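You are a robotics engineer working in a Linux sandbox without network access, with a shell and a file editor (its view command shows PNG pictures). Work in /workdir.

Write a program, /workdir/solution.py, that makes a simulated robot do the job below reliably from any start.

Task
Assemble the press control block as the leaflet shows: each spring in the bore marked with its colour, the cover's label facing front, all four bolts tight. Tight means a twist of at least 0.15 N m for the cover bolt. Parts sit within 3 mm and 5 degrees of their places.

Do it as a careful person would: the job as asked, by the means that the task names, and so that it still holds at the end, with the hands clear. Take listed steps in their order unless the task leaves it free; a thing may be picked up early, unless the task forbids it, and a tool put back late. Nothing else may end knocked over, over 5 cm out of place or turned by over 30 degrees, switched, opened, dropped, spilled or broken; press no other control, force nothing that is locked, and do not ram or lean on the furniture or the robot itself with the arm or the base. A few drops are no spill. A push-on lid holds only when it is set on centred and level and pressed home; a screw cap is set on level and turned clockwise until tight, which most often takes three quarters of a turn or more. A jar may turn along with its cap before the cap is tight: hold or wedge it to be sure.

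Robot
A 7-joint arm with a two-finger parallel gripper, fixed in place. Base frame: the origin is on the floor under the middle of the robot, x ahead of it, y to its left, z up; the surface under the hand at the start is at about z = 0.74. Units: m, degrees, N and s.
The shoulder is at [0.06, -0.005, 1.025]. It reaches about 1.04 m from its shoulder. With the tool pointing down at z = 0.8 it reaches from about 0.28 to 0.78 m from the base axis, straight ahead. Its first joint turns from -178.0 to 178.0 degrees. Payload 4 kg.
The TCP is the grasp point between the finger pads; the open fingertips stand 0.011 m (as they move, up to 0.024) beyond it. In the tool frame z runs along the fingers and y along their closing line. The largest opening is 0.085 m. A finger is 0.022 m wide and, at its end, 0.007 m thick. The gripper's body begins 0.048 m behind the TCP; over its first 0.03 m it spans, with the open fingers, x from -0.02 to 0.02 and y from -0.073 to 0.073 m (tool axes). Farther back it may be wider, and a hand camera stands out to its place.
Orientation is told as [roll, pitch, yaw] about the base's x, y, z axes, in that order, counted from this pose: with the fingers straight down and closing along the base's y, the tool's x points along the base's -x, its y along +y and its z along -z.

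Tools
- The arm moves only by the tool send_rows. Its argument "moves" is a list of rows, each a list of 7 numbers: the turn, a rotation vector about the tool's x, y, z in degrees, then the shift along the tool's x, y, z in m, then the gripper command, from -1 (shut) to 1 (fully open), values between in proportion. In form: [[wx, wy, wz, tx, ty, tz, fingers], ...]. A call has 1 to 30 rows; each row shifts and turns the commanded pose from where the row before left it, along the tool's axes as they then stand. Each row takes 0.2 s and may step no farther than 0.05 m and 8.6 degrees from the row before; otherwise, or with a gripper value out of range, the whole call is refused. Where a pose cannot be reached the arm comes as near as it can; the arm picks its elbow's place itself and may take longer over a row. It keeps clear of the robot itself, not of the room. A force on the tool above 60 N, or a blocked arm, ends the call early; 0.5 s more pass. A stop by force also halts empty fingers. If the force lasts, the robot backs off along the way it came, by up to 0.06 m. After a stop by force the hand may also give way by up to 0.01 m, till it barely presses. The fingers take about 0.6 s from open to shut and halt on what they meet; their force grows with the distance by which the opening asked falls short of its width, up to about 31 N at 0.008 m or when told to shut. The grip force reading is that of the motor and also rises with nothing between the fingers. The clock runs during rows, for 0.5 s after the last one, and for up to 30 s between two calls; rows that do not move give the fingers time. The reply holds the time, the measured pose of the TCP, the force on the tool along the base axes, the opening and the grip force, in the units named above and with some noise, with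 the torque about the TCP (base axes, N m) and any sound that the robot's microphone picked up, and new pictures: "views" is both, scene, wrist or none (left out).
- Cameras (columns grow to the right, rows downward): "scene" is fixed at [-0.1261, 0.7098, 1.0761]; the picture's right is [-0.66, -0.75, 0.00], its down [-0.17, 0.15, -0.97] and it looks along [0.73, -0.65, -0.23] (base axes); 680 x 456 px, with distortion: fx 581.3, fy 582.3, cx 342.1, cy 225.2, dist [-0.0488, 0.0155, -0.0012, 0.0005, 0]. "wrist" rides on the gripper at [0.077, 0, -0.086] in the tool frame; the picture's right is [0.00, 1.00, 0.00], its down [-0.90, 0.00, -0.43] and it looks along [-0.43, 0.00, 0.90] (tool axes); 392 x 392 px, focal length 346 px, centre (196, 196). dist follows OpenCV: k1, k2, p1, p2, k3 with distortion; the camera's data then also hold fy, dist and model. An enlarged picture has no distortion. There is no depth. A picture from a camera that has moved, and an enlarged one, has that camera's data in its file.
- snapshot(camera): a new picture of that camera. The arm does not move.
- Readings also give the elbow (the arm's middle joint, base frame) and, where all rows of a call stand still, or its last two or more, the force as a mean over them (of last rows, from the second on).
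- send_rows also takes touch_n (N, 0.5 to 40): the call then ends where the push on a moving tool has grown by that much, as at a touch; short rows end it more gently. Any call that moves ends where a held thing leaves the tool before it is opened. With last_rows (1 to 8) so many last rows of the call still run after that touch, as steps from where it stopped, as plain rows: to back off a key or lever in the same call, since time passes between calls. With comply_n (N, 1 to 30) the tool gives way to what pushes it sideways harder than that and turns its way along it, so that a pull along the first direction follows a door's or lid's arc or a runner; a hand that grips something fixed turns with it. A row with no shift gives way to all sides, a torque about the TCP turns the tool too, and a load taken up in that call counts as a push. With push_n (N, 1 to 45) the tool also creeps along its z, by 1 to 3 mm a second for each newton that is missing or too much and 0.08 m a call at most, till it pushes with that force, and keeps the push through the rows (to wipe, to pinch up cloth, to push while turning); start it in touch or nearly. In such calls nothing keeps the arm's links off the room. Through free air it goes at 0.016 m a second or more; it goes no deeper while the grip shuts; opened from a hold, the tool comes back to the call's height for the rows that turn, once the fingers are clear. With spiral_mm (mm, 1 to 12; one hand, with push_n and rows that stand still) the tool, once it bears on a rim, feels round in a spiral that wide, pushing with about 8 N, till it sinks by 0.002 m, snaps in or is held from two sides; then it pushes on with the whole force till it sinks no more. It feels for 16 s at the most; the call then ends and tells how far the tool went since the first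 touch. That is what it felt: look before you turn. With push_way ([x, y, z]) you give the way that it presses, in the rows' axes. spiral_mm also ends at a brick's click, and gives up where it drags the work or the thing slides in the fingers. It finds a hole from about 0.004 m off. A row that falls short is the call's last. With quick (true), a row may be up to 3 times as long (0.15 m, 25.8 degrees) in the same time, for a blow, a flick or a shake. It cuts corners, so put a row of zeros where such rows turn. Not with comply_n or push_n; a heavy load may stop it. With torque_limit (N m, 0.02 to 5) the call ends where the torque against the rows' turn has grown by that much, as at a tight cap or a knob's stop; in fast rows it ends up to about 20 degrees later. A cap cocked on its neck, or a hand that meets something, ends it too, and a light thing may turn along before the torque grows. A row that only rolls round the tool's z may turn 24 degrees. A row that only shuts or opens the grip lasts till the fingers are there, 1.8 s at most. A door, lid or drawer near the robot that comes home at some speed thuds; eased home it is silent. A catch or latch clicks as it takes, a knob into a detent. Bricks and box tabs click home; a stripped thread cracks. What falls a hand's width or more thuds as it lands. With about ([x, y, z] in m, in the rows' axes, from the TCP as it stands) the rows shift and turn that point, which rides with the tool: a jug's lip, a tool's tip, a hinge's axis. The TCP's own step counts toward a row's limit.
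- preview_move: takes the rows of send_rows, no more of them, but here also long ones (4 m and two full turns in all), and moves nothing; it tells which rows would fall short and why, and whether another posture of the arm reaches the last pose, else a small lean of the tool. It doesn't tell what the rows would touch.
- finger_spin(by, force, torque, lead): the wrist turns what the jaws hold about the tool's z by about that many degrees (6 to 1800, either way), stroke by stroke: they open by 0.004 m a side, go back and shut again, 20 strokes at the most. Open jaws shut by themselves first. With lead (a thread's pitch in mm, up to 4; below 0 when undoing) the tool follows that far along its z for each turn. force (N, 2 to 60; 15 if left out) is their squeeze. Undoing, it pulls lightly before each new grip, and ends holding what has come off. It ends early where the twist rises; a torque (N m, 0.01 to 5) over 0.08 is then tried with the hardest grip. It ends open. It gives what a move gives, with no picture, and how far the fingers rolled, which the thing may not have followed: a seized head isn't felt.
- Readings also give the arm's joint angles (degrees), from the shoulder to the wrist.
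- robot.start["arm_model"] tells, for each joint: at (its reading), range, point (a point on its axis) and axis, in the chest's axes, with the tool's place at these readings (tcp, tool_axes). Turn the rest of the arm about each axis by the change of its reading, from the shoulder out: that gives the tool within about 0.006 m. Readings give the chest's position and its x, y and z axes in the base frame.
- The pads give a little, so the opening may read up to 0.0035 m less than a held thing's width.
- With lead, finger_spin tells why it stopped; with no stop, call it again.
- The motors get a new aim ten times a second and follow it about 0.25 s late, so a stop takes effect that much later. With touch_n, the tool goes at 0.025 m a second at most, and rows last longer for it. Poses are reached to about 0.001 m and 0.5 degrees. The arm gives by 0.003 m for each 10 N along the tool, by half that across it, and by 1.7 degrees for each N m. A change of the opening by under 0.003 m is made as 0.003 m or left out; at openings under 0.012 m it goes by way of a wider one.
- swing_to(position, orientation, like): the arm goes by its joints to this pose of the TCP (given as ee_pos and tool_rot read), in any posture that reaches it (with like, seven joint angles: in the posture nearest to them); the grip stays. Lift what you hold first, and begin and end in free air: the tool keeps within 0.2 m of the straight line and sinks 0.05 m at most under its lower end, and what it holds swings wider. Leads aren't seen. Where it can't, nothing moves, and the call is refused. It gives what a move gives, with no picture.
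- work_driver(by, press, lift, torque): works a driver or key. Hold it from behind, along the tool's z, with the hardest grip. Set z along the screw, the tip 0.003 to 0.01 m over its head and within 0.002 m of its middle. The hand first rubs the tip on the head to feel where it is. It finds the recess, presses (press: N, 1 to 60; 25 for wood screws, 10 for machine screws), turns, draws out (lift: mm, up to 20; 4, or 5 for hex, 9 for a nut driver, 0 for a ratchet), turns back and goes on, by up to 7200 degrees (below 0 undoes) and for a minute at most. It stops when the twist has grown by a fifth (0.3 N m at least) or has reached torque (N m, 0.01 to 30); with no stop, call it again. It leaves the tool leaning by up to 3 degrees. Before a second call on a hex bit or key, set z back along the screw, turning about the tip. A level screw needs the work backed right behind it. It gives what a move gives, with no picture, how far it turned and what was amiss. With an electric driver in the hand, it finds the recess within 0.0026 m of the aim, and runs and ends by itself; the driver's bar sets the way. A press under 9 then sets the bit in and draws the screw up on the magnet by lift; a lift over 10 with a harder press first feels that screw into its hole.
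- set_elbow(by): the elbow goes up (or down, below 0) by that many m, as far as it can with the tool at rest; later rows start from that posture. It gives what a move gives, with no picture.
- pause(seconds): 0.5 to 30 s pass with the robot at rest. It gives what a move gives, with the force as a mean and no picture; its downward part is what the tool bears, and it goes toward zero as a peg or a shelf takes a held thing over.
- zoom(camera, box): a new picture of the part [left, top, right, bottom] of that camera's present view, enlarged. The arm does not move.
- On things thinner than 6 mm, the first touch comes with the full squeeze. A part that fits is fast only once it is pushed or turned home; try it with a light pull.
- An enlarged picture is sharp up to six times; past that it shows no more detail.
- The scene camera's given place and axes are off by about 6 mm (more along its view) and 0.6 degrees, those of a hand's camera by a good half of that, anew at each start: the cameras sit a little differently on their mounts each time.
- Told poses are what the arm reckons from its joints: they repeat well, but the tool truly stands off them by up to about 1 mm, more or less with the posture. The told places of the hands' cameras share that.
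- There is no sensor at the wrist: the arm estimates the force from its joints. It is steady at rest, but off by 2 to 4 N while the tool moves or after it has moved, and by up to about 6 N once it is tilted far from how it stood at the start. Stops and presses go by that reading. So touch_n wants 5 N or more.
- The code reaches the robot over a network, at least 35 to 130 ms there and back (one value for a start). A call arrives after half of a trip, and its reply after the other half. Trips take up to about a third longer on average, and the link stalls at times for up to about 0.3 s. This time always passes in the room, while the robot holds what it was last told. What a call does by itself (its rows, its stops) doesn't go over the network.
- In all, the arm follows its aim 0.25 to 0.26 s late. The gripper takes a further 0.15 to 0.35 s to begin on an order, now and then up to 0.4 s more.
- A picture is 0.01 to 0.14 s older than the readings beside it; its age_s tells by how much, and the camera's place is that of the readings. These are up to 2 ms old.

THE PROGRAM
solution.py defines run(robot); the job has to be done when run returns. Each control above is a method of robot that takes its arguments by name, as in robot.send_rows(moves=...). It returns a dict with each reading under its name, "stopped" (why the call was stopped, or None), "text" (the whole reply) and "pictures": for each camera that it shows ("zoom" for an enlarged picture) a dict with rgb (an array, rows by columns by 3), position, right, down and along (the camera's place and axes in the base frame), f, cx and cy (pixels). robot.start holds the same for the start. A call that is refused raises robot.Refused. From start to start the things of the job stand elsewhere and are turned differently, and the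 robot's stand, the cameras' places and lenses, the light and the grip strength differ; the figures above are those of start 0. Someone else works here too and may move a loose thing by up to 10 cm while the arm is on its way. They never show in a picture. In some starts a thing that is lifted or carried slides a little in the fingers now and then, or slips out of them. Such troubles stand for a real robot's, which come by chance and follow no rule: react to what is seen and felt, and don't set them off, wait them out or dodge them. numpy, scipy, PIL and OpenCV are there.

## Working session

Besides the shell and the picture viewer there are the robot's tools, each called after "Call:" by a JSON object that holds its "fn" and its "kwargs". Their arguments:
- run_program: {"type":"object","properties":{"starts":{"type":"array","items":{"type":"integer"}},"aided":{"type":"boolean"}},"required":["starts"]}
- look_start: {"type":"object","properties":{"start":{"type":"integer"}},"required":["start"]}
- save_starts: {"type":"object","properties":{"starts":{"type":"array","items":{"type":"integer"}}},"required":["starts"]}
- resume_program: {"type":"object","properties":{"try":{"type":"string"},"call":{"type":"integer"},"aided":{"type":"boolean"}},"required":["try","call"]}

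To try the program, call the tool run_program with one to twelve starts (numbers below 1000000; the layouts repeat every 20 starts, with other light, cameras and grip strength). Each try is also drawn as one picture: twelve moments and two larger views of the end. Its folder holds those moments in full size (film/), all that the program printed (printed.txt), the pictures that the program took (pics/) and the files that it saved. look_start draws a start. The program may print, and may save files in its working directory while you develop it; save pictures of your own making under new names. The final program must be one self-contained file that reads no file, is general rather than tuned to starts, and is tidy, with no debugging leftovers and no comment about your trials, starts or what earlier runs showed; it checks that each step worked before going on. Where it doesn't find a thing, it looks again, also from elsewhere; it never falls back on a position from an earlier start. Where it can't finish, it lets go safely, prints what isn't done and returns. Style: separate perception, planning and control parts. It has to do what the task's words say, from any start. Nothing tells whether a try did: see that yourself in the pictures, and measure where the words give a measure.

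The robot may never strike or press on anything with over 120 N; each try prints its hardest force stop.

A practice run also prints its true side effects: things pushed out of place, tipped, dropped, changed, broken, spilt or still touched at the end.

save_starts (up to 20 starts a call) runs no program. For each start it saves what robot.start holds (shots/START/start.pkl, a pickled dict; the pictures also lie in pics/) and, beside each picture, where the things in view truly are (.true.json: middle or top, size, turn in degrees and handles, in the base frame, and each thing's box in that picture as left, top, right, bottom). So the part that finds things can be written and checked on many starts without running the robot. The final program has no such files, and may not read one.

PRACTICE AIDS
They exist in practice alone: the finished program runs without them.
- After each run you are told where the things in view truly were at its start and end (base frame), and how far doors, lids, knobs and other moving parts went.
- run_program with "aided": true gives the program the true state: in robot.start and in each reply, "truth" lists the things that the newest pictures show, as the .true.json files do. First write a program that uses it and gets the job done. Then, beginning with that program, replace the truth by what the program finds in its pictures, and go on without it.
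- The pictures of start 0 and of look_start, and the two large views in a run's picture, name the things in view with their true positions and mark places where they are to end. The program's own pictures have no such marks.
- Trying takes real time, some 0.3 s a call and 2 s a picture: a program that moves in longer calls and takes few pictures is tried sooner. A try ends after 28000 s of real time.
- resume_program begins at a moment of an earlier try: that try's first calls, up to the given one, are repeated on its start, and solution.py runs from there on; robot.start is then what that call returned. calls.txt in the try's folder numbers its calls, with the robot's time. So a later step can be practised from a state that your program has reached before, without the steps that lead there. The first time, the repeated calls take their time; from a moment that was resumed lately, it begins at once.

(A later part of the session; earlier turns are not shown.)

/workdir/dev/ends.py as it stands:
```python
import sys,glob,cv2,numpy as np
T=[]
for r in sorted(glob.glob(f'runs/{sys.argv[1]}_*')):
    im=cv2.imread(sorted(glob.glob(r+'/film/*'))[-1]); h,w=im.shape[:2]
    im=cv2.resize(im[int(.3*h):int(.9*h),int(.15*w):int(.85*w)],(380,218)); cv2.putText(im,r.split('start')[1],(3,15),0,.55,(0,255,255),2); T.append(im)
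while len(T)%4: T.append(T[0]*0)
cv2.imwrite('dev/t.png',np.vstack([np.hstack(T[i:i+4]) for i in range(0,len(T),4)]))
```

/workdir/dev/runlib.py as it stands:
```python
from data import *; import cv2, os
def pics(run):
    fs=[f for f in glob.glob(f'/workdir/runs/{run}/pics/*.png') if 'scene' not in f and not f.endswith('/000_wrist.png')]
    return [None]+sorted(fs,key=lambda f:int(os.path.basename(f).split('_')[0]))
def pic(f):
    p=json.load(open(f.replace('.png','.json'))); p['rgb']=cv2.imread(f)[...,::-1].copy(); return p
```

View /workdir/dev/t.png

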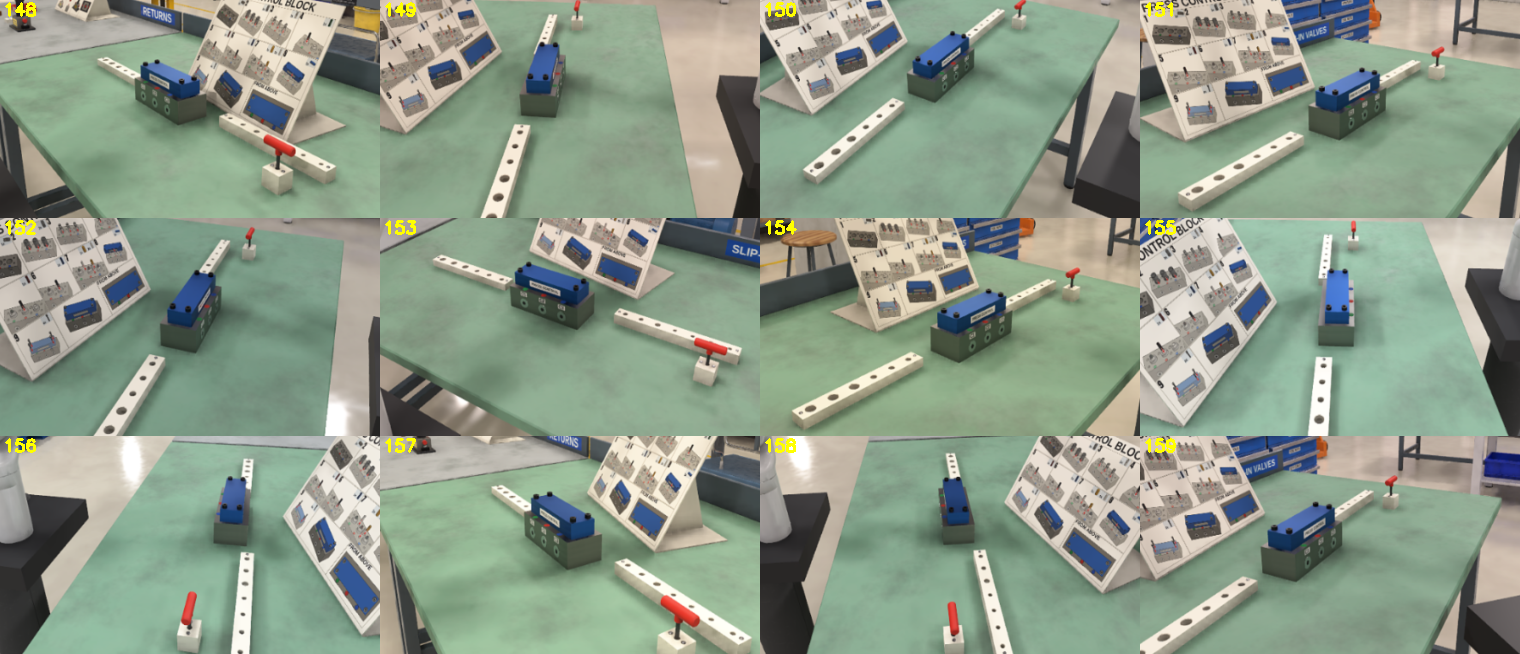

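Call:
{"fn": "run_program", "kwargs": {"starts": [7300,52361,90422,133783,271844,318205,460966,587127,640280,777701,851342,993463]}}

```text
start 7300: the program ran to its end; ended at 1006 s after 707 calls; force stops 0; side effects: none; picture: runs/058_start7300/film.png
truly, at the start (base frame, m): valve cage middle [0.666, 0.271, 0.767], turned -66.0 degrees; hollow poppet middle [0.434, 0.325, 0.767], turned -10.0 degrees; green poppet spring middle [0.605, 0.335, 0.766], turned -90.0 degrees; valve cage middle [0.682, 0.334, 0.767], turned 115.0 degrees; hollow poppet middle [0.68, 0.412, 0.767], turned -100.0 degrees; red poppet spring middle [0.605, 0.427, 0.766], turned -90.0 degrees; valve cage middle [0.359, 0.377, 0.767], turned 57.0 degrees; hollow poppet middle [0.453, 0.199, 0.767], turned -92.0 degrees; blue poppet spring middle [0.605, 0.381, 0.766], turned -90.0 degrees; dowel pin middle [0.717, 0.024, 0.755], turned -172.0 degrees; dowel pin middle [0.711, -0.098, 0.755], turned -154.0 degrees; brass orifice middle [0.513, 0.109, 0.752], turned 154.0 degrees; blue control cover middle [0.492, -0.079, 0.756], turned 47.0 degrees; cover bolt middle [0.625, -0.16, 0.771], turned -90.0 degrees; cover bolt middle [0.625, -0.202, 0.771], turned -90.0 degrees; cover bolt middle [0.625, -0.244, 0.771], turned -90.0 degrees
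truly, at the end (base frame, m): blue control cover middle [0.58, 0.15, 0.812], turned -90.0 degrees; cover bolt middle [0.562, 0.232, 0.809], turned 38.0 degrees; cover bolt middle [0.598, 0.068, 0.809], turned -8.0 degrees; cover bolt middle [0.562, 0.068, 0.809], turned 84.0 degrees; cover bolt middle [0.598, 0.232, 0.809], turned 34.0 degrees; steel press block middle [0.58, 0.15, 0.768], turned -90.0 degrees; press control leaflet middle [0.862, 0.28, 0.873], turned -89.0 degrees; red hex key middle [0.535, -0.26, 0.785], turned -90.0 degrees
The block is assembled.

start 52361: the program ran to its end; ended at 1049 s after 704 calls; force stops 0; side effects: none; picture: runs/058_start52361/film.png
truly, at the start (base frame, m): valve cage middle [0.397, 0.27, 0.767], turned 119.0 degrees; hollow poppet middle [0.44, 0.363, 0.767], turned 18.0 degrees; green poppet spring middle [0.659, 0.174, 0.759], turned -38.0 degrees; valve cage middle [0.469, 0.131, 0.767], turned 98.0 degrees; hollow poppet middle [0.493, 0.377, 0.767], turned -101.0 degrees; red poppet spring middle [0.605, 0.327, 0.766], turned -90.0 degrees; valve cage middle [0.537, 0.235, 0.767], turned -142.0 degrees; hollow poppet middle [0.84, 0.381, 0.767], turned -127.0 degrees; blue poppet spring middle [0.605, 0.281, 0.766], turned -90.0 degrees; dowel pin middle [0.458, -0.204, 0.755], turned 56.0 degrees; dowel pin middle [0.585, -0.078, 0.755], turned -1.0 degrees; brass orifice middle [0.558, -0.424, 0.752], turned 96.0 degrees; blue control cover middle [0.553, -0.216, 0.756], turned -82.0 degrees; cover bolt middle [0.625, -0.26, 0.771], turned -90.0 degrees; cover bolt middle [0.625, -0.302, 0.771], turned -90.0 degrees; cover bolt middle [0.625, -0.344, 0.771], turned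 -90.0 degrees
truly, at the end (base frame, m): blue control cover middle [0.58, 0.05, 0.812], turned -90.0 degrees; cover bolt middle [0.598, -0.032, 0.809], turned 54.0 degrees; cover bolt middle [0.562, 0.132, 0.809], turned 34.0 degrees; cover bolt middle [0.562, -0.032, 0.809], turned -139.0 degrees; cover bolt middle [0.598, 0.132, 0.809], turned 43.0 degrees; steel press block middle [0.58, 0.05, 0.768], turned -90.0 degrees; press control leaflet middle [0.838, -0.013, 0.873], turned -103.0 degrees; red hex key middle [0.535, -0.36, 0.785], turned -90.0 degrees
The block is assembled.

start 90422: the program ran to its end; ended at 982 s after 667 calls; force stops 0; side effects: none; picture: runs/058_start90422/film.png
truly, at the start (base frame, m): valve cage middle [0.662, 0.38, 0.767], turned -160.0 degrees; hollow poppet middle [0.612, 0.465, 0.767], turned 168.0 degrees; green poppet spring middle [0.504, 0.05, 0.759], turned -29.0 degrees; valve cage middle [0.692, 0.162, 0.767], turned 121.0 degrees; hollow poppet middle [0.502, 0.215, 0.767], turned -71.0 degrees; red poppet spring middle [0.605, 0.227, 0.766], turned -90.0 degrees; valve cage middle [0.452, 0.123, 0.767], turned 153.0 degrees; hollow poppet middle [0.486, -0.058, 0.767], turned 174.0 degrees; blue poppet spring middle [0.605, 0.181, 0.766], turned -90.0 degrees; dowel pin middle [0.692, -0.344, 0.755], turned -160.0 degrees; dowel pin middle [0.708, -0.425, 0.755], turned -169.0 degrees; brass orifice middle [0.467, -0.138, 0.752], turned 141.0 degrees; blue control cover middle [0.457, -0.315, 0.756], turned -125.0 degrees; cover bolt middle [0.625, -0.36, 0.771], turned -90.0 degrees; cover bolt middle [0.625, -0.402, 0.771], turned -90.0 degrees; cover bolt middle [0.625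, -0.444, 0.771], turned -90.0 degrees
truly, at the end (base frame, m): blue control cover middle [0.58, -0.05, 0.812], turned -90.0 degrees; cover bolt middle [0.562, -0.132, 0.809], turned -154.0 degrees; cover bolt middle [0.598, 0.032, 0.809], turned 48.0 degrees; cover bolt middle [0.562, 0.032, 0.809], turned 33.0 degrees; cover bolt middle [0.598, -0.132, 0.809], turned -157.0 degrees; steel press block middle [0.58, -0.05, 0.768], turned -90.0 degrees; press control leaflet middle [0.891, -0.047, 0.873], turned -105.0 degrees; red hex key middle [0.535, -0.46, 0.785], turned -90.0 degrees
The block is assembled.

start 133783: the program ran to its end; ended at 993 s after 680 calls; force stops 0; side effects: none; picture: runs/058_start133783/film.png
truly, at the start (base frame, m): valve cage middle [0.402, 0.187, 0.767], turned -72.0 degrees; hollow poppet middle [0.733, 0.233, 0.767], turned -101.0 degrees; green poppet spring middle [0.605, 0.235, 0.766], turned -90.0 degrees; valve cage middle [0.769, 0.317, 0.767], turned 27.0 degrees; hollow poppet middle [0.786, 0.233, 0.767], turned -49.0 degrees; red poppet spring middle [0.605, 0.327, 0.766], turned -90.0 degrees; valve cage middle [0.686, 0.146, 0.767], turned 9.0 degrees; hollow poppet middle [0.494, 0.232, 0.767], turned 70.0 degrees; blue poppet spring middle [0.605, 0.281, 0.766], turned -90.0 degrees; dowel pin middle [0.504, 0.041, 0.755], turned 61.0 degrees; dowel pin middle [0.653, -0.074, 0.755], turned -93.0 degrees; brass orifice middle [0.679, -0.065, 0.752], turned 62.0 degrees; blue control cover middle [0.438, -0.072, 0.756], turned -81.0 degrees; cover bolt middle [0.625, -0.26, 0.771], turned -90.0 degrees; cover bolt middle [0.625, -0.302, 0.771], turned -90.0 degrees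; cover bolt middle [0.625, -0.344, 0.771], turned -90.0 degrees
truly, at the end (base frame, m): blue control cover middle [0.58, 0.05, 0.812], turned -90.0 degrees; cover bolt middle [0.598, -0.032, 0.809], turned 177.0 degrees; cover bolt middle [0.562, 0.132, 0.809], turned 36.0 degrees; cover bolt middle [0.562, -0.032, 0.809], turned -122.0 degrees; cover bolt middle [0.598, 0.132, 0.809], turned 39.0 degrees; steel press block middle [0.58, 0.05, 0.768], turned -90.0 degrees; press control leaflet middle [0.899, -0.045, 0.873], turned -95.0 degrees; red hex key middle [0.535, -0.36, 0.785], turned -90.0 degrees
The block is assembled.

start 271844: the program ran to its end; ended at 1121 s after 763 calls; force stops 0; side effects: none; picture: runs/058_start271844/film.png
truly, at the start (base frame, m): valve cage middle [0.576, 0.399, 0.767], turned 100.0 degrees; hollow poppet middle [0.718, 0.225, 0.767], turned 0.0 degrees; green poppet spring middle [0.655, 0.285, 0.766], turned -90.0 degrees; valve cage middle [0.763, 0.167, 0.767], turned -109.0 degrees; hollow poppet middle [0.434, 0.207, 0.767], turned 50.0 degrees; red poppet spring middle [0.655, 0.377, 0.766], turned -90.0 degrees; valve cage middle [0.805, 0.391, 0.767], turned -85.0 degrees; hollow poppet middle [0.746, 0.113, 0.767], turned -20.0 degrees; blue poppet spring middle [0.655, 0.331, 0.766], turned -90.0 degrees; dowel pin middle [0.485, -0.132, 0.755], turned 161.0 degrees; dowel pin middle [0.77, -0.204, 0.755], turned -71.0 degrees; brass orifice middle [0.708, 0.12, 0.752], turned 136.0 degrees; blue control cover middle [0.602, -0.117, 0.756], turned -103.0 degrees; cover bolt middle [0.675, -0.21, 0.771], turned -90.0 degrees; cover bolt middle [0.675, -0.252, 0.771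], turned -90.0 degrees; cover bolt middle [0.675, -0.294, 0.771], turned -90.0 degrees
truly, at the end (base frame, m): blue control cover middle [0.63, 0.1, 0.812], turned -90.0 degrees; cover bolt middle [0.612, 0.182, 0.809], turned -5.0 degrees; cover bolt middle [0.612, 0.018, 0.809], turned -140.0 degrees; cover bolt middle [0.648, 0.182, 0.809], turned 39.0 degrees; cover bolt middle [0.648, 0.018, 0.809], turned -172.0 degrees; steel press block middle [0.63, 0.1, 0.768], turned -90.0 degrees; red hex key middle [0.585, -0.31, 0.785], turned -90.0 degrees
cage in the red bore: it slipped out of the fingers
cage in the blue bore: it slipped out of the fingers
The block is assembled.

start 318205: the program ran to its end; ended at 965 s after 651 calls; force stops 0; side effects: none; picture: runs/058_start318205/film.png
truly, at the start (base frame, m): valve cage middle [0.687, 0.406, 0.767], turned -149.0 degrees; hollow poppet middle [0.544, 0.595, 0.767], turned -139.0 degrees; green poppet spring middle [0.538, 0.254, 0.759], turned -110.0 degrees; valve cage middle [0.512, 0.523, 0.767], turned -61.0 degrees; hollow poppet middle [0.443, 0.126, 0.767], turned 120.0 degrees; red poppet spring middle [0.605, 0.377, 0.766], turned -90.0 degrees; valve cage middle [0.674, 0.284, 0.767], turned -93.0 degrees; hollow poppet middle [0.768, 0.463, 0.767], turned -158.0 degrees; blue poppet spring middle [0.605, 0.331, 0.766], turned -90.0 degrees; dowel pin middle [0.65, 0.002, 0.755], turned -107.0 degrees; dowel pin middle [0.613, -0.05, 0.755], turned -60.0 degrees; brass orifice middle [0.638, -0.377, 0.752], turned 131.0 degrees; blue control cover middle [0.438, -0.046, 0.756], turned -123.0 degrees; cover bolt middle [0.625, -0.21, 0.771], turned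 -90.0 degrees; cover bolt middle [0.625, -0.252, 0.771], turned -90.0 degrees; cover bolt middle [0.625, -0.294, 0.771], turned -90.0 degrees
truly, at the end (base frame, m): blue control cover middle [0.579, 0.101, 0.812], turned -90.0 degrees; cover bolt middle [0.597, 0.018, 0.809], turned -123.0 degrees; cover bolt middle [0.562, 0.182, 0.809], turned 48.0 degrees; cover bolt middle [0.561, 0.018, 0.809], turned -74.0 degrees; cover bolt middle [0.598, 0.182, 0.809], turned 55.0 degrees; steel press block middle [0.58, 0.1, 0.768], turned -90.0 degrees; press control leaflet middle [0.853, 0.14, 0.873], turned -78.0 degrees; red hex key middle [0.535, -0.31, 0.785], turned -90.0 degrees
The block is assembled.

start 460966: the program ran to its end; ended at 1039 s after 711 calls; force stops 0; side effects: none; picture: runs/058_start460966/film.png
truly, at the start (base frame, m): valve cage middle [0.407, 0.229, 0.767], turned 117.0 degrees; hollow poppet middle [0.499, 0.453, 0.767], turned 177.0 degrees; green poppet spring middle [0.67, 0.181, 0.759], turned -107.0 degrees; valve cage middle [0.38, 0.425, 0.767], turned -97.0 degrees; hollow poppet middle [0.558, 0.258, 0.767], turned 51.0 degrees; red poppet spring middle [0.605, 0.327, 0.766], turned -90.0 degrees; valve cage middle [0.683, 0.286, 0.767], turned -138.0 degrees; hollow poppet middle [0.654, 0.517, 0.767], turned 85.0 degrees; blue poppet spring middle [0.605, 0.281, 0.766], turned -90.0 degrees; dowel pin middle [0.721, -0.32, 0.755], turned -54.0 degrees; dowel pin middle [0.67, 0.149, 0.755], turned 125.0 degrees; brass orifice middle [0.682, -0.037, 0.752], turned 113.0 degrees; blue control cover middle [0.516, -0.163, 0.756], turned 95.0 degrees; cover bolt middle [0.625, -0.26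, 0.771], turned -90.0 degrees; cover bolt middle [0.625, -0.302, 0.771], turned -90.0 degrees; cover bolt middle [0.625, -0.344, 0.771], turned -90.0 degrees
truly, at the end (base frame, m): blue control cover middle [0.58, 0.05, 0.812], turned -90.0 degrees; cover bolt middle [0.598, -0.032, 0.809], turned -170.0 degrees; cover bolt middle [0.562, 0.132, 0.809], turned 51.0 degrees; cover bolt middle [0.562, -0.032, 0.809], turned -144.0 degrees; cover bolt middle [0.598, 0.132, 0.809], turned 44.0 degrees; steel press block middle [0.58, 0.05, 0.768], turned -90.0 degrees; press control leaflet middle [0.867, 0.178, 0.873], turned -80.0 degrees; red hex key middle [0.535, -0.36, 0.785], turned -90.0 degrees
The block is assembled.

start 587127: the program ran to its end; ended at 1014 s after 700 calls; force stops 0; side effects: none; picture: runs/058_start587127/film.png
truly, at the start (base frame, m): valve cage middle [0.451, 0.154, 0.767], turned 176.0 degrees; hollow poppet middle [0.445, 0.226, 0.767], turned -38.0 degrees; green poppet spring middle [0.605, 0.285, 0.766], turned -90.0 degrees; valve cage middle [0.685, 0.273, 0.767], turned 15.0 degrees; hollow poppet middle [0.692, 0.215, 0.767], turned 8.0 degrees; red poppet spring middle [0.605, 0.377, 0.766], turned -90.0 degrees; valve cage middle [0.447, 0.297, 0.767], turned 36.0 degrees; hollow poppet middle [0.674, 0.115, 0.767], turned -88.0 degrees; blue poppet spring middle [0.605, 0.331, 0.766], turned -90.0 degrees; dowel pin middle [0.476, -0.084, 0.755], turned 34.0 degrees; dowel pin middle [0.452, -0.015, 0.755], turned 103.0 degrees; brass orifice middle [0.651, -0.083, 0.752], turned -115.0 degrees; blue control cover middle [0.561, -0.128, 0.756], turned -93.0 degrees; cover bolt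 middle [0.625, -0.21, 0.771], turned -90.0 degrees; cover bolt middle [0.625, -0.252, 0.771], turned -90.0 degrees; cover bolt middle [0.625, -0.294, 0.771], turned -90.0 degrees
truly, at the end (base frame, m): blue control cover middle [0.58, 0.1, 0.812], turned -90.0 degrees; cover bolt middle [0.598, 0.018, 0.809], turned 167.0 degrees; cover bolt middle [0.562, 0.182, 0.809], turned 54.0 degrees; cover bolt middle [0.562, 0.018, 0.809], turned -140.0 degrees; cover bolt middle [0.598, 0.182, 0.809], turned 40.0 degrees; steel press block middle [0.58, 0.1, 0.768], turned -90.0 degrees; press control leaflet middle [0.863, 0.235, 0.873], turned -83.0 degrees; red hex key middle [0.535, -0.31, 0.785], turned -90.0 degrees
The block is assembled.

start 640280: the program ran to its end; ended at 972 s after 667 calls; force stops 0; side effects: none; picture: runs/058_start640280/film.png
truly, at the start (base frame, m): valve cage middle [0.666, 0.271, 0.767], turned -66.0 degrees; hollow poppet middle [0.434, 0.325, 0.767], turned -10.0 degrees; green poppet spring middle [0.605, 0.335, 0.766], turned -90.0 degrees; valve cage middle [0.682, 0.334, 0.767], turned 115.0 degrees; hollow poppet middle [0.68, 0.412, 0.767], turned -100.0 degrees; red poppet spring middle [0.605, 0.427, 0.766], turned -90.0 degrees; valve cage middle [0.359, 0.377, 0.767], turned 57.0 degrees; hollow poppet middle [0.453, 0.199, 0.767], turned -92.0 degrees; blue poppet spring middle [0.605, 0.381, 0.766], turned -90.0 degrees; dowel pin middle [0.717, 0.024, 0.755], turned -172.0 degrees; dowel pin middle [0.711, -0.098, 0.755], turned -154.0 degrees; brass orifice middle [0.513, 0.109, 0.752], turned 154.0 degrees; blue control cover middle [0.492, -0.079, 0.756], turned 47.0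 degrees; cover bolt middle [0.625, -0.16, 0.771], turned -90.0 degrees; cover bolt middle [0.625, -0.202, 0.771], turned -90.0 degrees; cover bolt middle [0.625, -0.244, 0.771], turned -90.0 degrees
truly, at the end (base frame, m): blue control cover middle [0.58, 0.15, 0.812], turned -90.0 degrees; cover bolt middle [0.599, 0.068, 0.809], turned -9.0 degrees; cover bolt middle [0.562, 0.232, 0.809], turned 33.0 degrees; cover bolt middle [0.563, 0.068, 0.809], turned 41.0 degrees; cover bolt middle [0.598, 0.232, 0.809], turned 40.0 degrees; steel press block middle [0.581, 0.15, 0.768], turned -90.0 degrees; press control leaflet middle [0.862, 0.28, 0.873], turned -89.0 degrees; red hex key middle [0.535, -0.26, 0.785], turned -90.0 degrees
The block is assembled.

start 777701: the program ran to its end; ended at 1065 s after 734 calls; force stops 0; side effects: none; picture: runs/058_start777701/film.png
truly, at the start (base frame, m): valve cage middle [0.397, 0.27, 0.767], turned 119.0 degrees; hollow poppet middle [0.44, 0.363, 0.767], turned 18.0 degrees; valve cage middle [0.469, 0.131, 0.767], turned 98.0 degrees; hollow poppet middle [0.493, 0.377, 0.767], turned -101.0 degrees; red poppet spring middle [0.605, 0.327, 0.766], turned -90.0 degrees; valve cage middle [0.537, 0.235, 0.767], turned -142.0 degrees; hollow poppet middle [0.84, 0.381, 0.767], turned -127.0 degrees; blue poppet spring middle [0.605, 0.281, 0.766], turned -90.0 degrees; dowel pin middle [0.458, -0.204, 0.755], turned 56.0 degrees; dowel pin middle [0.585, -0.078, 0.755], turned -1.0 degrees; brass orifice middle [0.558, -0.424, 0.752], turned 96.0 degrees; blue control cover middle [0.553, -0.216, 0.756], turned -82.0 degrees; cover bolt middle [0.625, -0.26, 0.771], turned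 -90.0 degrees; cover bolt middle [0.625, -0.302, 0.771], turned -90.0 degrees; cover bolt middle [0.625, -0.344, 0.771], turned -90.0 degrees; cover bolt middle [0.625, -0.386, 0.771], turned -90.0 degrees
truly, at the end (base frame, m): blue control cover middle [0.579, 0.05, 0.812], turned -90.0 degrees; cover bolt middle [0.598, -0.032, 0.809], turned -171.0 degrees; cover bolt middle [0.562, 0.132, 0.809], turned 42.0 degrees; cover bolt middle [0.562, -0.032, 0.809], turned -143.0 degrees; cover bolt middle [0.598, 0.132, 0.809], turned 38.0 degrees; steel press block middle [0.58, 0.05, 0.768], turned -90.0 degrees; press control leaflet middle [0.838, -0.013, 0.873], turned -103.0 degrees; red hex key middle [0.535, -0.36, 0.785], turned -90.0 degrees
cage in the blue bore: it slipped out of the fingers
The block is assembled.

start 851342: the program ran to its end; ended at 1067 s after 742 calls; force stops 0; side effects: none; picture: runs/058_start851342/film.png
truly, at the start (base frame, m): valve cage middle [0.662, 0.38, 0.767], turned -160.0 degrees; hollow poppet middle [0.612, 0.465, 0.767], turned 168.0 degrees; green poppet spring middle [0.504, 0.05, 0.759], turned -29.0 degrees; valve cage middle [0.692, 0.162, 0.767], turned 121.0 degrees; hollow poppet middle [0.502, 0.215, 0.767], turned -71.0 degrees; red poppet spring middle [0.605, 0.227, 0.766], turned -90.0 degrees; valve cage middle [0.452, 0.123, 0.767], turned 153.0 degrees; hollow poppet middle [0.486, -0.058, 0.767], turned 174.0 degrees; blue poppet spring middle [0.605, 0.181, 0.766], turned -90.0 degrees; dowel pin middle [0.692, -0.344, 0.755], turned -160.0 degrees; dowel pin middle [0.708, -0.425, 0.755], turned -169.0 degrees; brass orifice middle [0.467, -0.138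, 0.752], turned 141.0 degrees; blue control cover middle [0.457, -0.315, 0.756], turned -125.0 degrees; cover bolt middle [0.625, -0.36, 0.771], turned -90.0 degrees; cover bolt middle [0.625, -0.402, 0.771], turned -90.0 degrees; cover bolt middle [0.625, -0.444, 0.771], turned -90.0 degrees
truly, at the end (base frame, m): blue control cover middle [0.58, -0.05, 0.812], turned -90.0 degrees; cover bolt middle [0.562, -0.132, 0.809], turned -174.0 degrees; cover bolt middle [0.598, 0.032, 0.809], turned 40.0 degrees; cover bolt middle [0.562, 0.032, 0.809], turned -151.0 degrees; cover bolt middle [0.598, -0.132, 0.809], turned -151.0 degrees; steel press block middle [0.58, -0.05, 0.768], turned -90.0 degrees; press control leaflet middle [0.891, -0.047, 0.873], turned -105.0 degrees; red hex key middle [0.535, -0.46, 0.785], turned -90.0 degrees
cage in the red bore: it slipped out of the fingers
The block is assembled.

start 993463: the program ran to its end; ended at 945 s after 666 calls; force stops 0; side effects: none; picture: runs/058_start993463/film.png
truly, at the start (base frame, m): valve cage middle [0.402, 0.187, 0.767], turned -72.0 degrees; hollow poppet middle [0.733, 0.233, 0.767], turned -101.0 degrees; green poppet spring middle [0.605, 0.235, 0.766], turned -90.0 degrees; valve cage middle [0.769, 0.317, 0.767], turned 27.0 degrees; hollow poppet middle [0.786, 0.233, 0.767], turned -49.0 degrees; red poppet spring middle [0.605, 0.327, 0.766], turned -90.0 degrees; valve cage middle [0.686, 0.146, 0.767], turned 9.0 degrees; hollow poppet middle [0.494, 0.233, 0.767], turned 70.0 degrees; blue poppet spring middle [0.605, 0.281, 0.766], turned -90.0 degrees; dowel pin middle [0.504, 0.041, 0.755], turned 61.0 degrees; dowel pin middle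 [0.653, -0.074, 0.755], turned -93.0 degrees; brass orifice middle [0.679, -0.065, 0.752], turned 62.0 degrees; blue control cover middle [0.438, -0.072, 0.756], turned -81.0 degrees; cover bolt middle [0.625, -0.26, 0.771], turned -90.0 degrees; cover bolt middle [0.625, -0.302, 0.771], turned -90.0 degrees; cover bolt middle [0.625, -0.344, 0.771], turned -90.0 degrees
truly, at the end (base frame, m): blue control cover middle [0.581, 0.05, 0.812], turned -90.0 degrees; cover bolt middle [0.598, -0.032, 0.809], turned -2.0 degrees; cover bolt middle [0.562, 0.132, 0.809], turned 43.0 degrees; cover bolt middle [0.562, -0.032, 0.809], turned -107.0 degrees; cover bolt middle [0.598, 0.132, 0.809], turned 38.0 degrees; steel press block middle [0.58, 0.05, 0.768], turned -90.0 degrees; press control leaflet middle [0.899, -0.045, 0.873], turned -95.0 degrees; red hex key middle [0.535, -0.36, 0.785], turned -90.0 degrees
The block is assembled.
```

```bash
cd /workdir
sed -e "s/^blocks=.*/blocks={7300:(.58,.15,0),52361:(.58,.05,0),90422:(.58,-.05,0),133783:(.58,.05,0),271844:(.63,.1,0),318205:(.58,.1,0),460966:(.58,.05,0),587127:(.58,.1,0),640280:(.58,.15,0),777701:(.58,.05,0),851342:(.58,-.05,0),993463:(.58,.05,0)}/" -e "s/057_/058_/" -e "/^print/d" dev/check57.py > dev/check58.py; python3 dev/check58.py; cp dev/t.png dev/springs58.png; python3 dev/ends.py 058
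python3 - <<'E'
import cv2,numpy as np
a=cv2.imread('dev/springs58.png'); b=cv2.imread('dev/t.png'); b=cv2.resize(b,(a.shape[1],b.shape[0]))
cv2.imwrite('dev/check58.png',np.vstack([a,b]))
E
cmp solution.py dev/final_b.py && cmp solution.py runs/058_start7300/solution.py && echo "file unchanged since the tries"; grep -n -i -E "trace|truth|open\(|pickle|start [0-9]|trial|debug|TODO" solution.py; sed -n 1,24p solution.py
```

```text
file unchanged since the tries
"""Assemble the press control block: cages, poppets, springs, orifice, dowels, cover and bolts.

The file has five sections: the parts' drawings, perception, planning, control and the job.
Lengths are in metres and angles in degrees; positions are in the robot's base frame.
"""
from contextlib import suppress
from dataclasses import dataclass, field, fields, replace
from functools import cached_property, lru_cache
from itertools import islice, permutations, product

import cv2
import numpy as np
from scipy.optimize import least_squares
from scipy.spatial.transform import Rotation

# ======================================================================================
# The parts' drawings
# ======================================================================================

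MM = 0.001
UP = np.array([0.0, 0.0, 1.0])
NOMINAL_TABLE = 0.74

# The block's frame lies in the middle of its top: x from its front to its back, y to the left.
```

View /workdir/dev/check58.png

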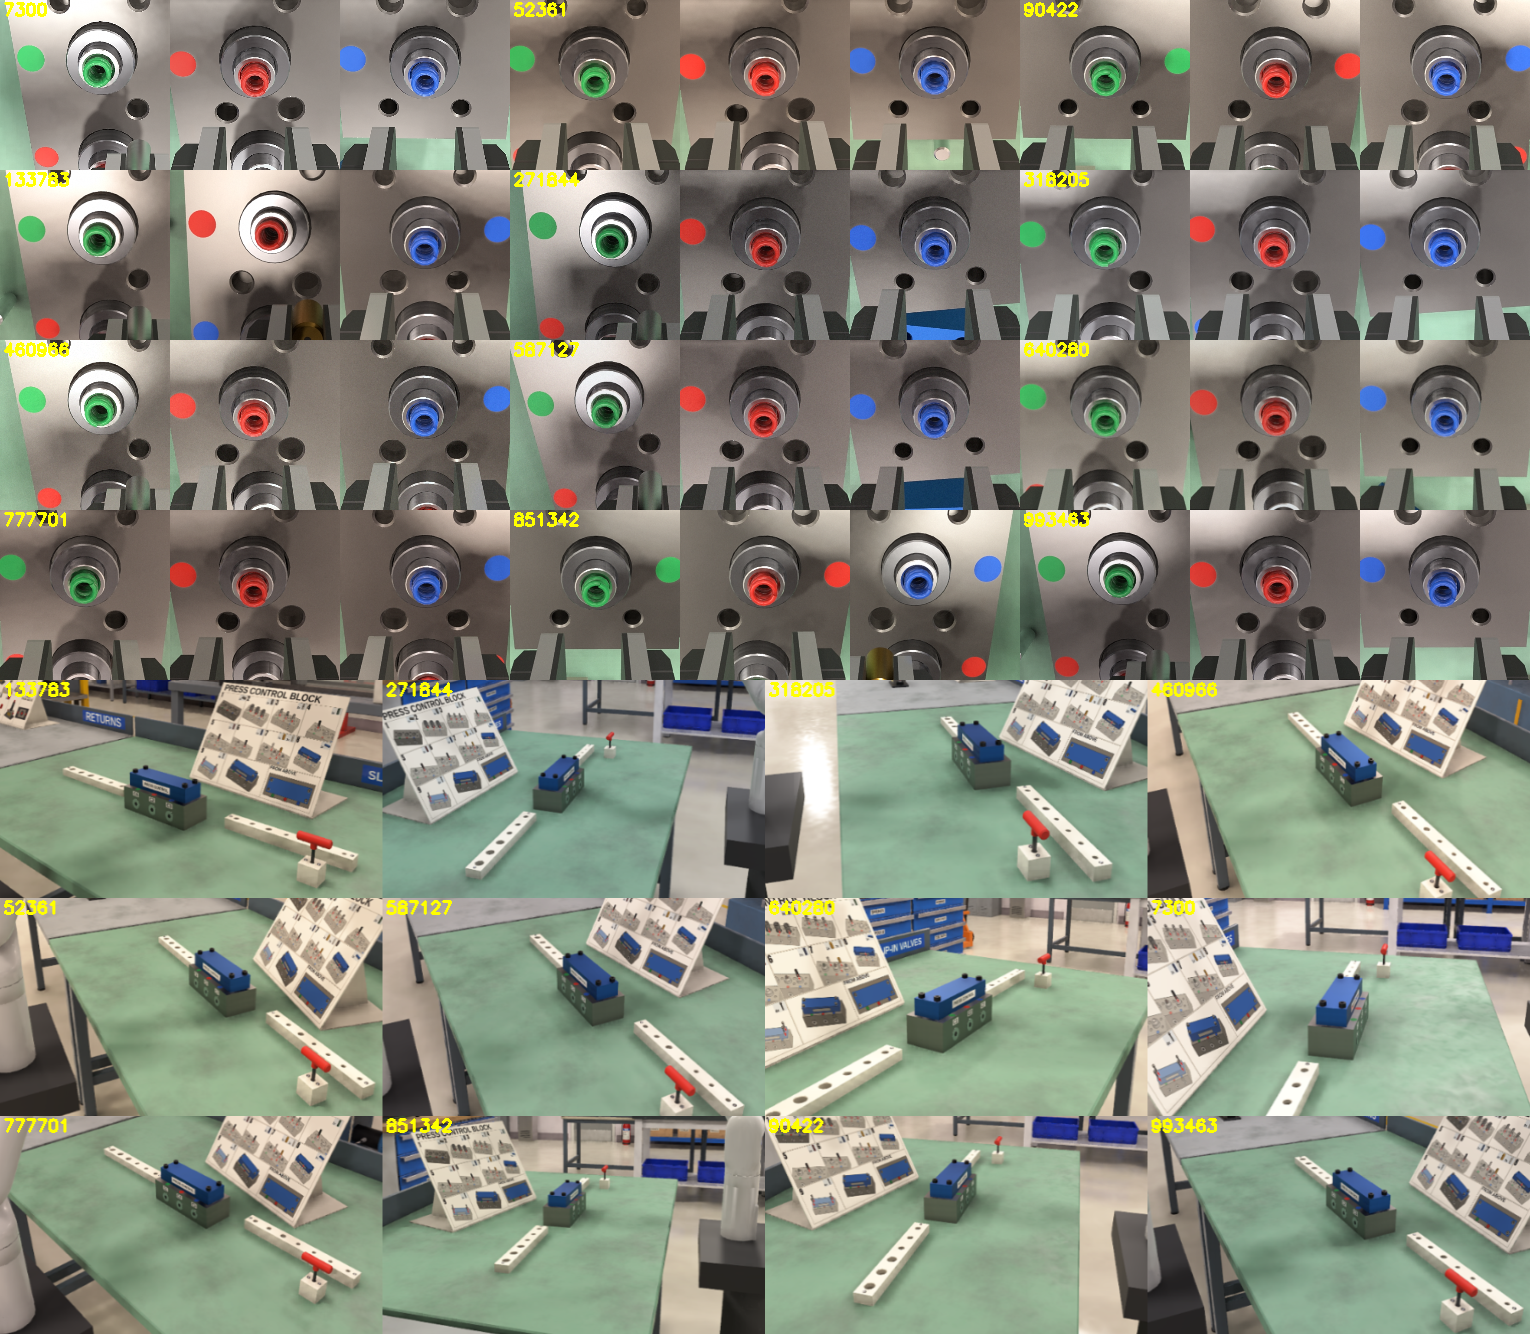

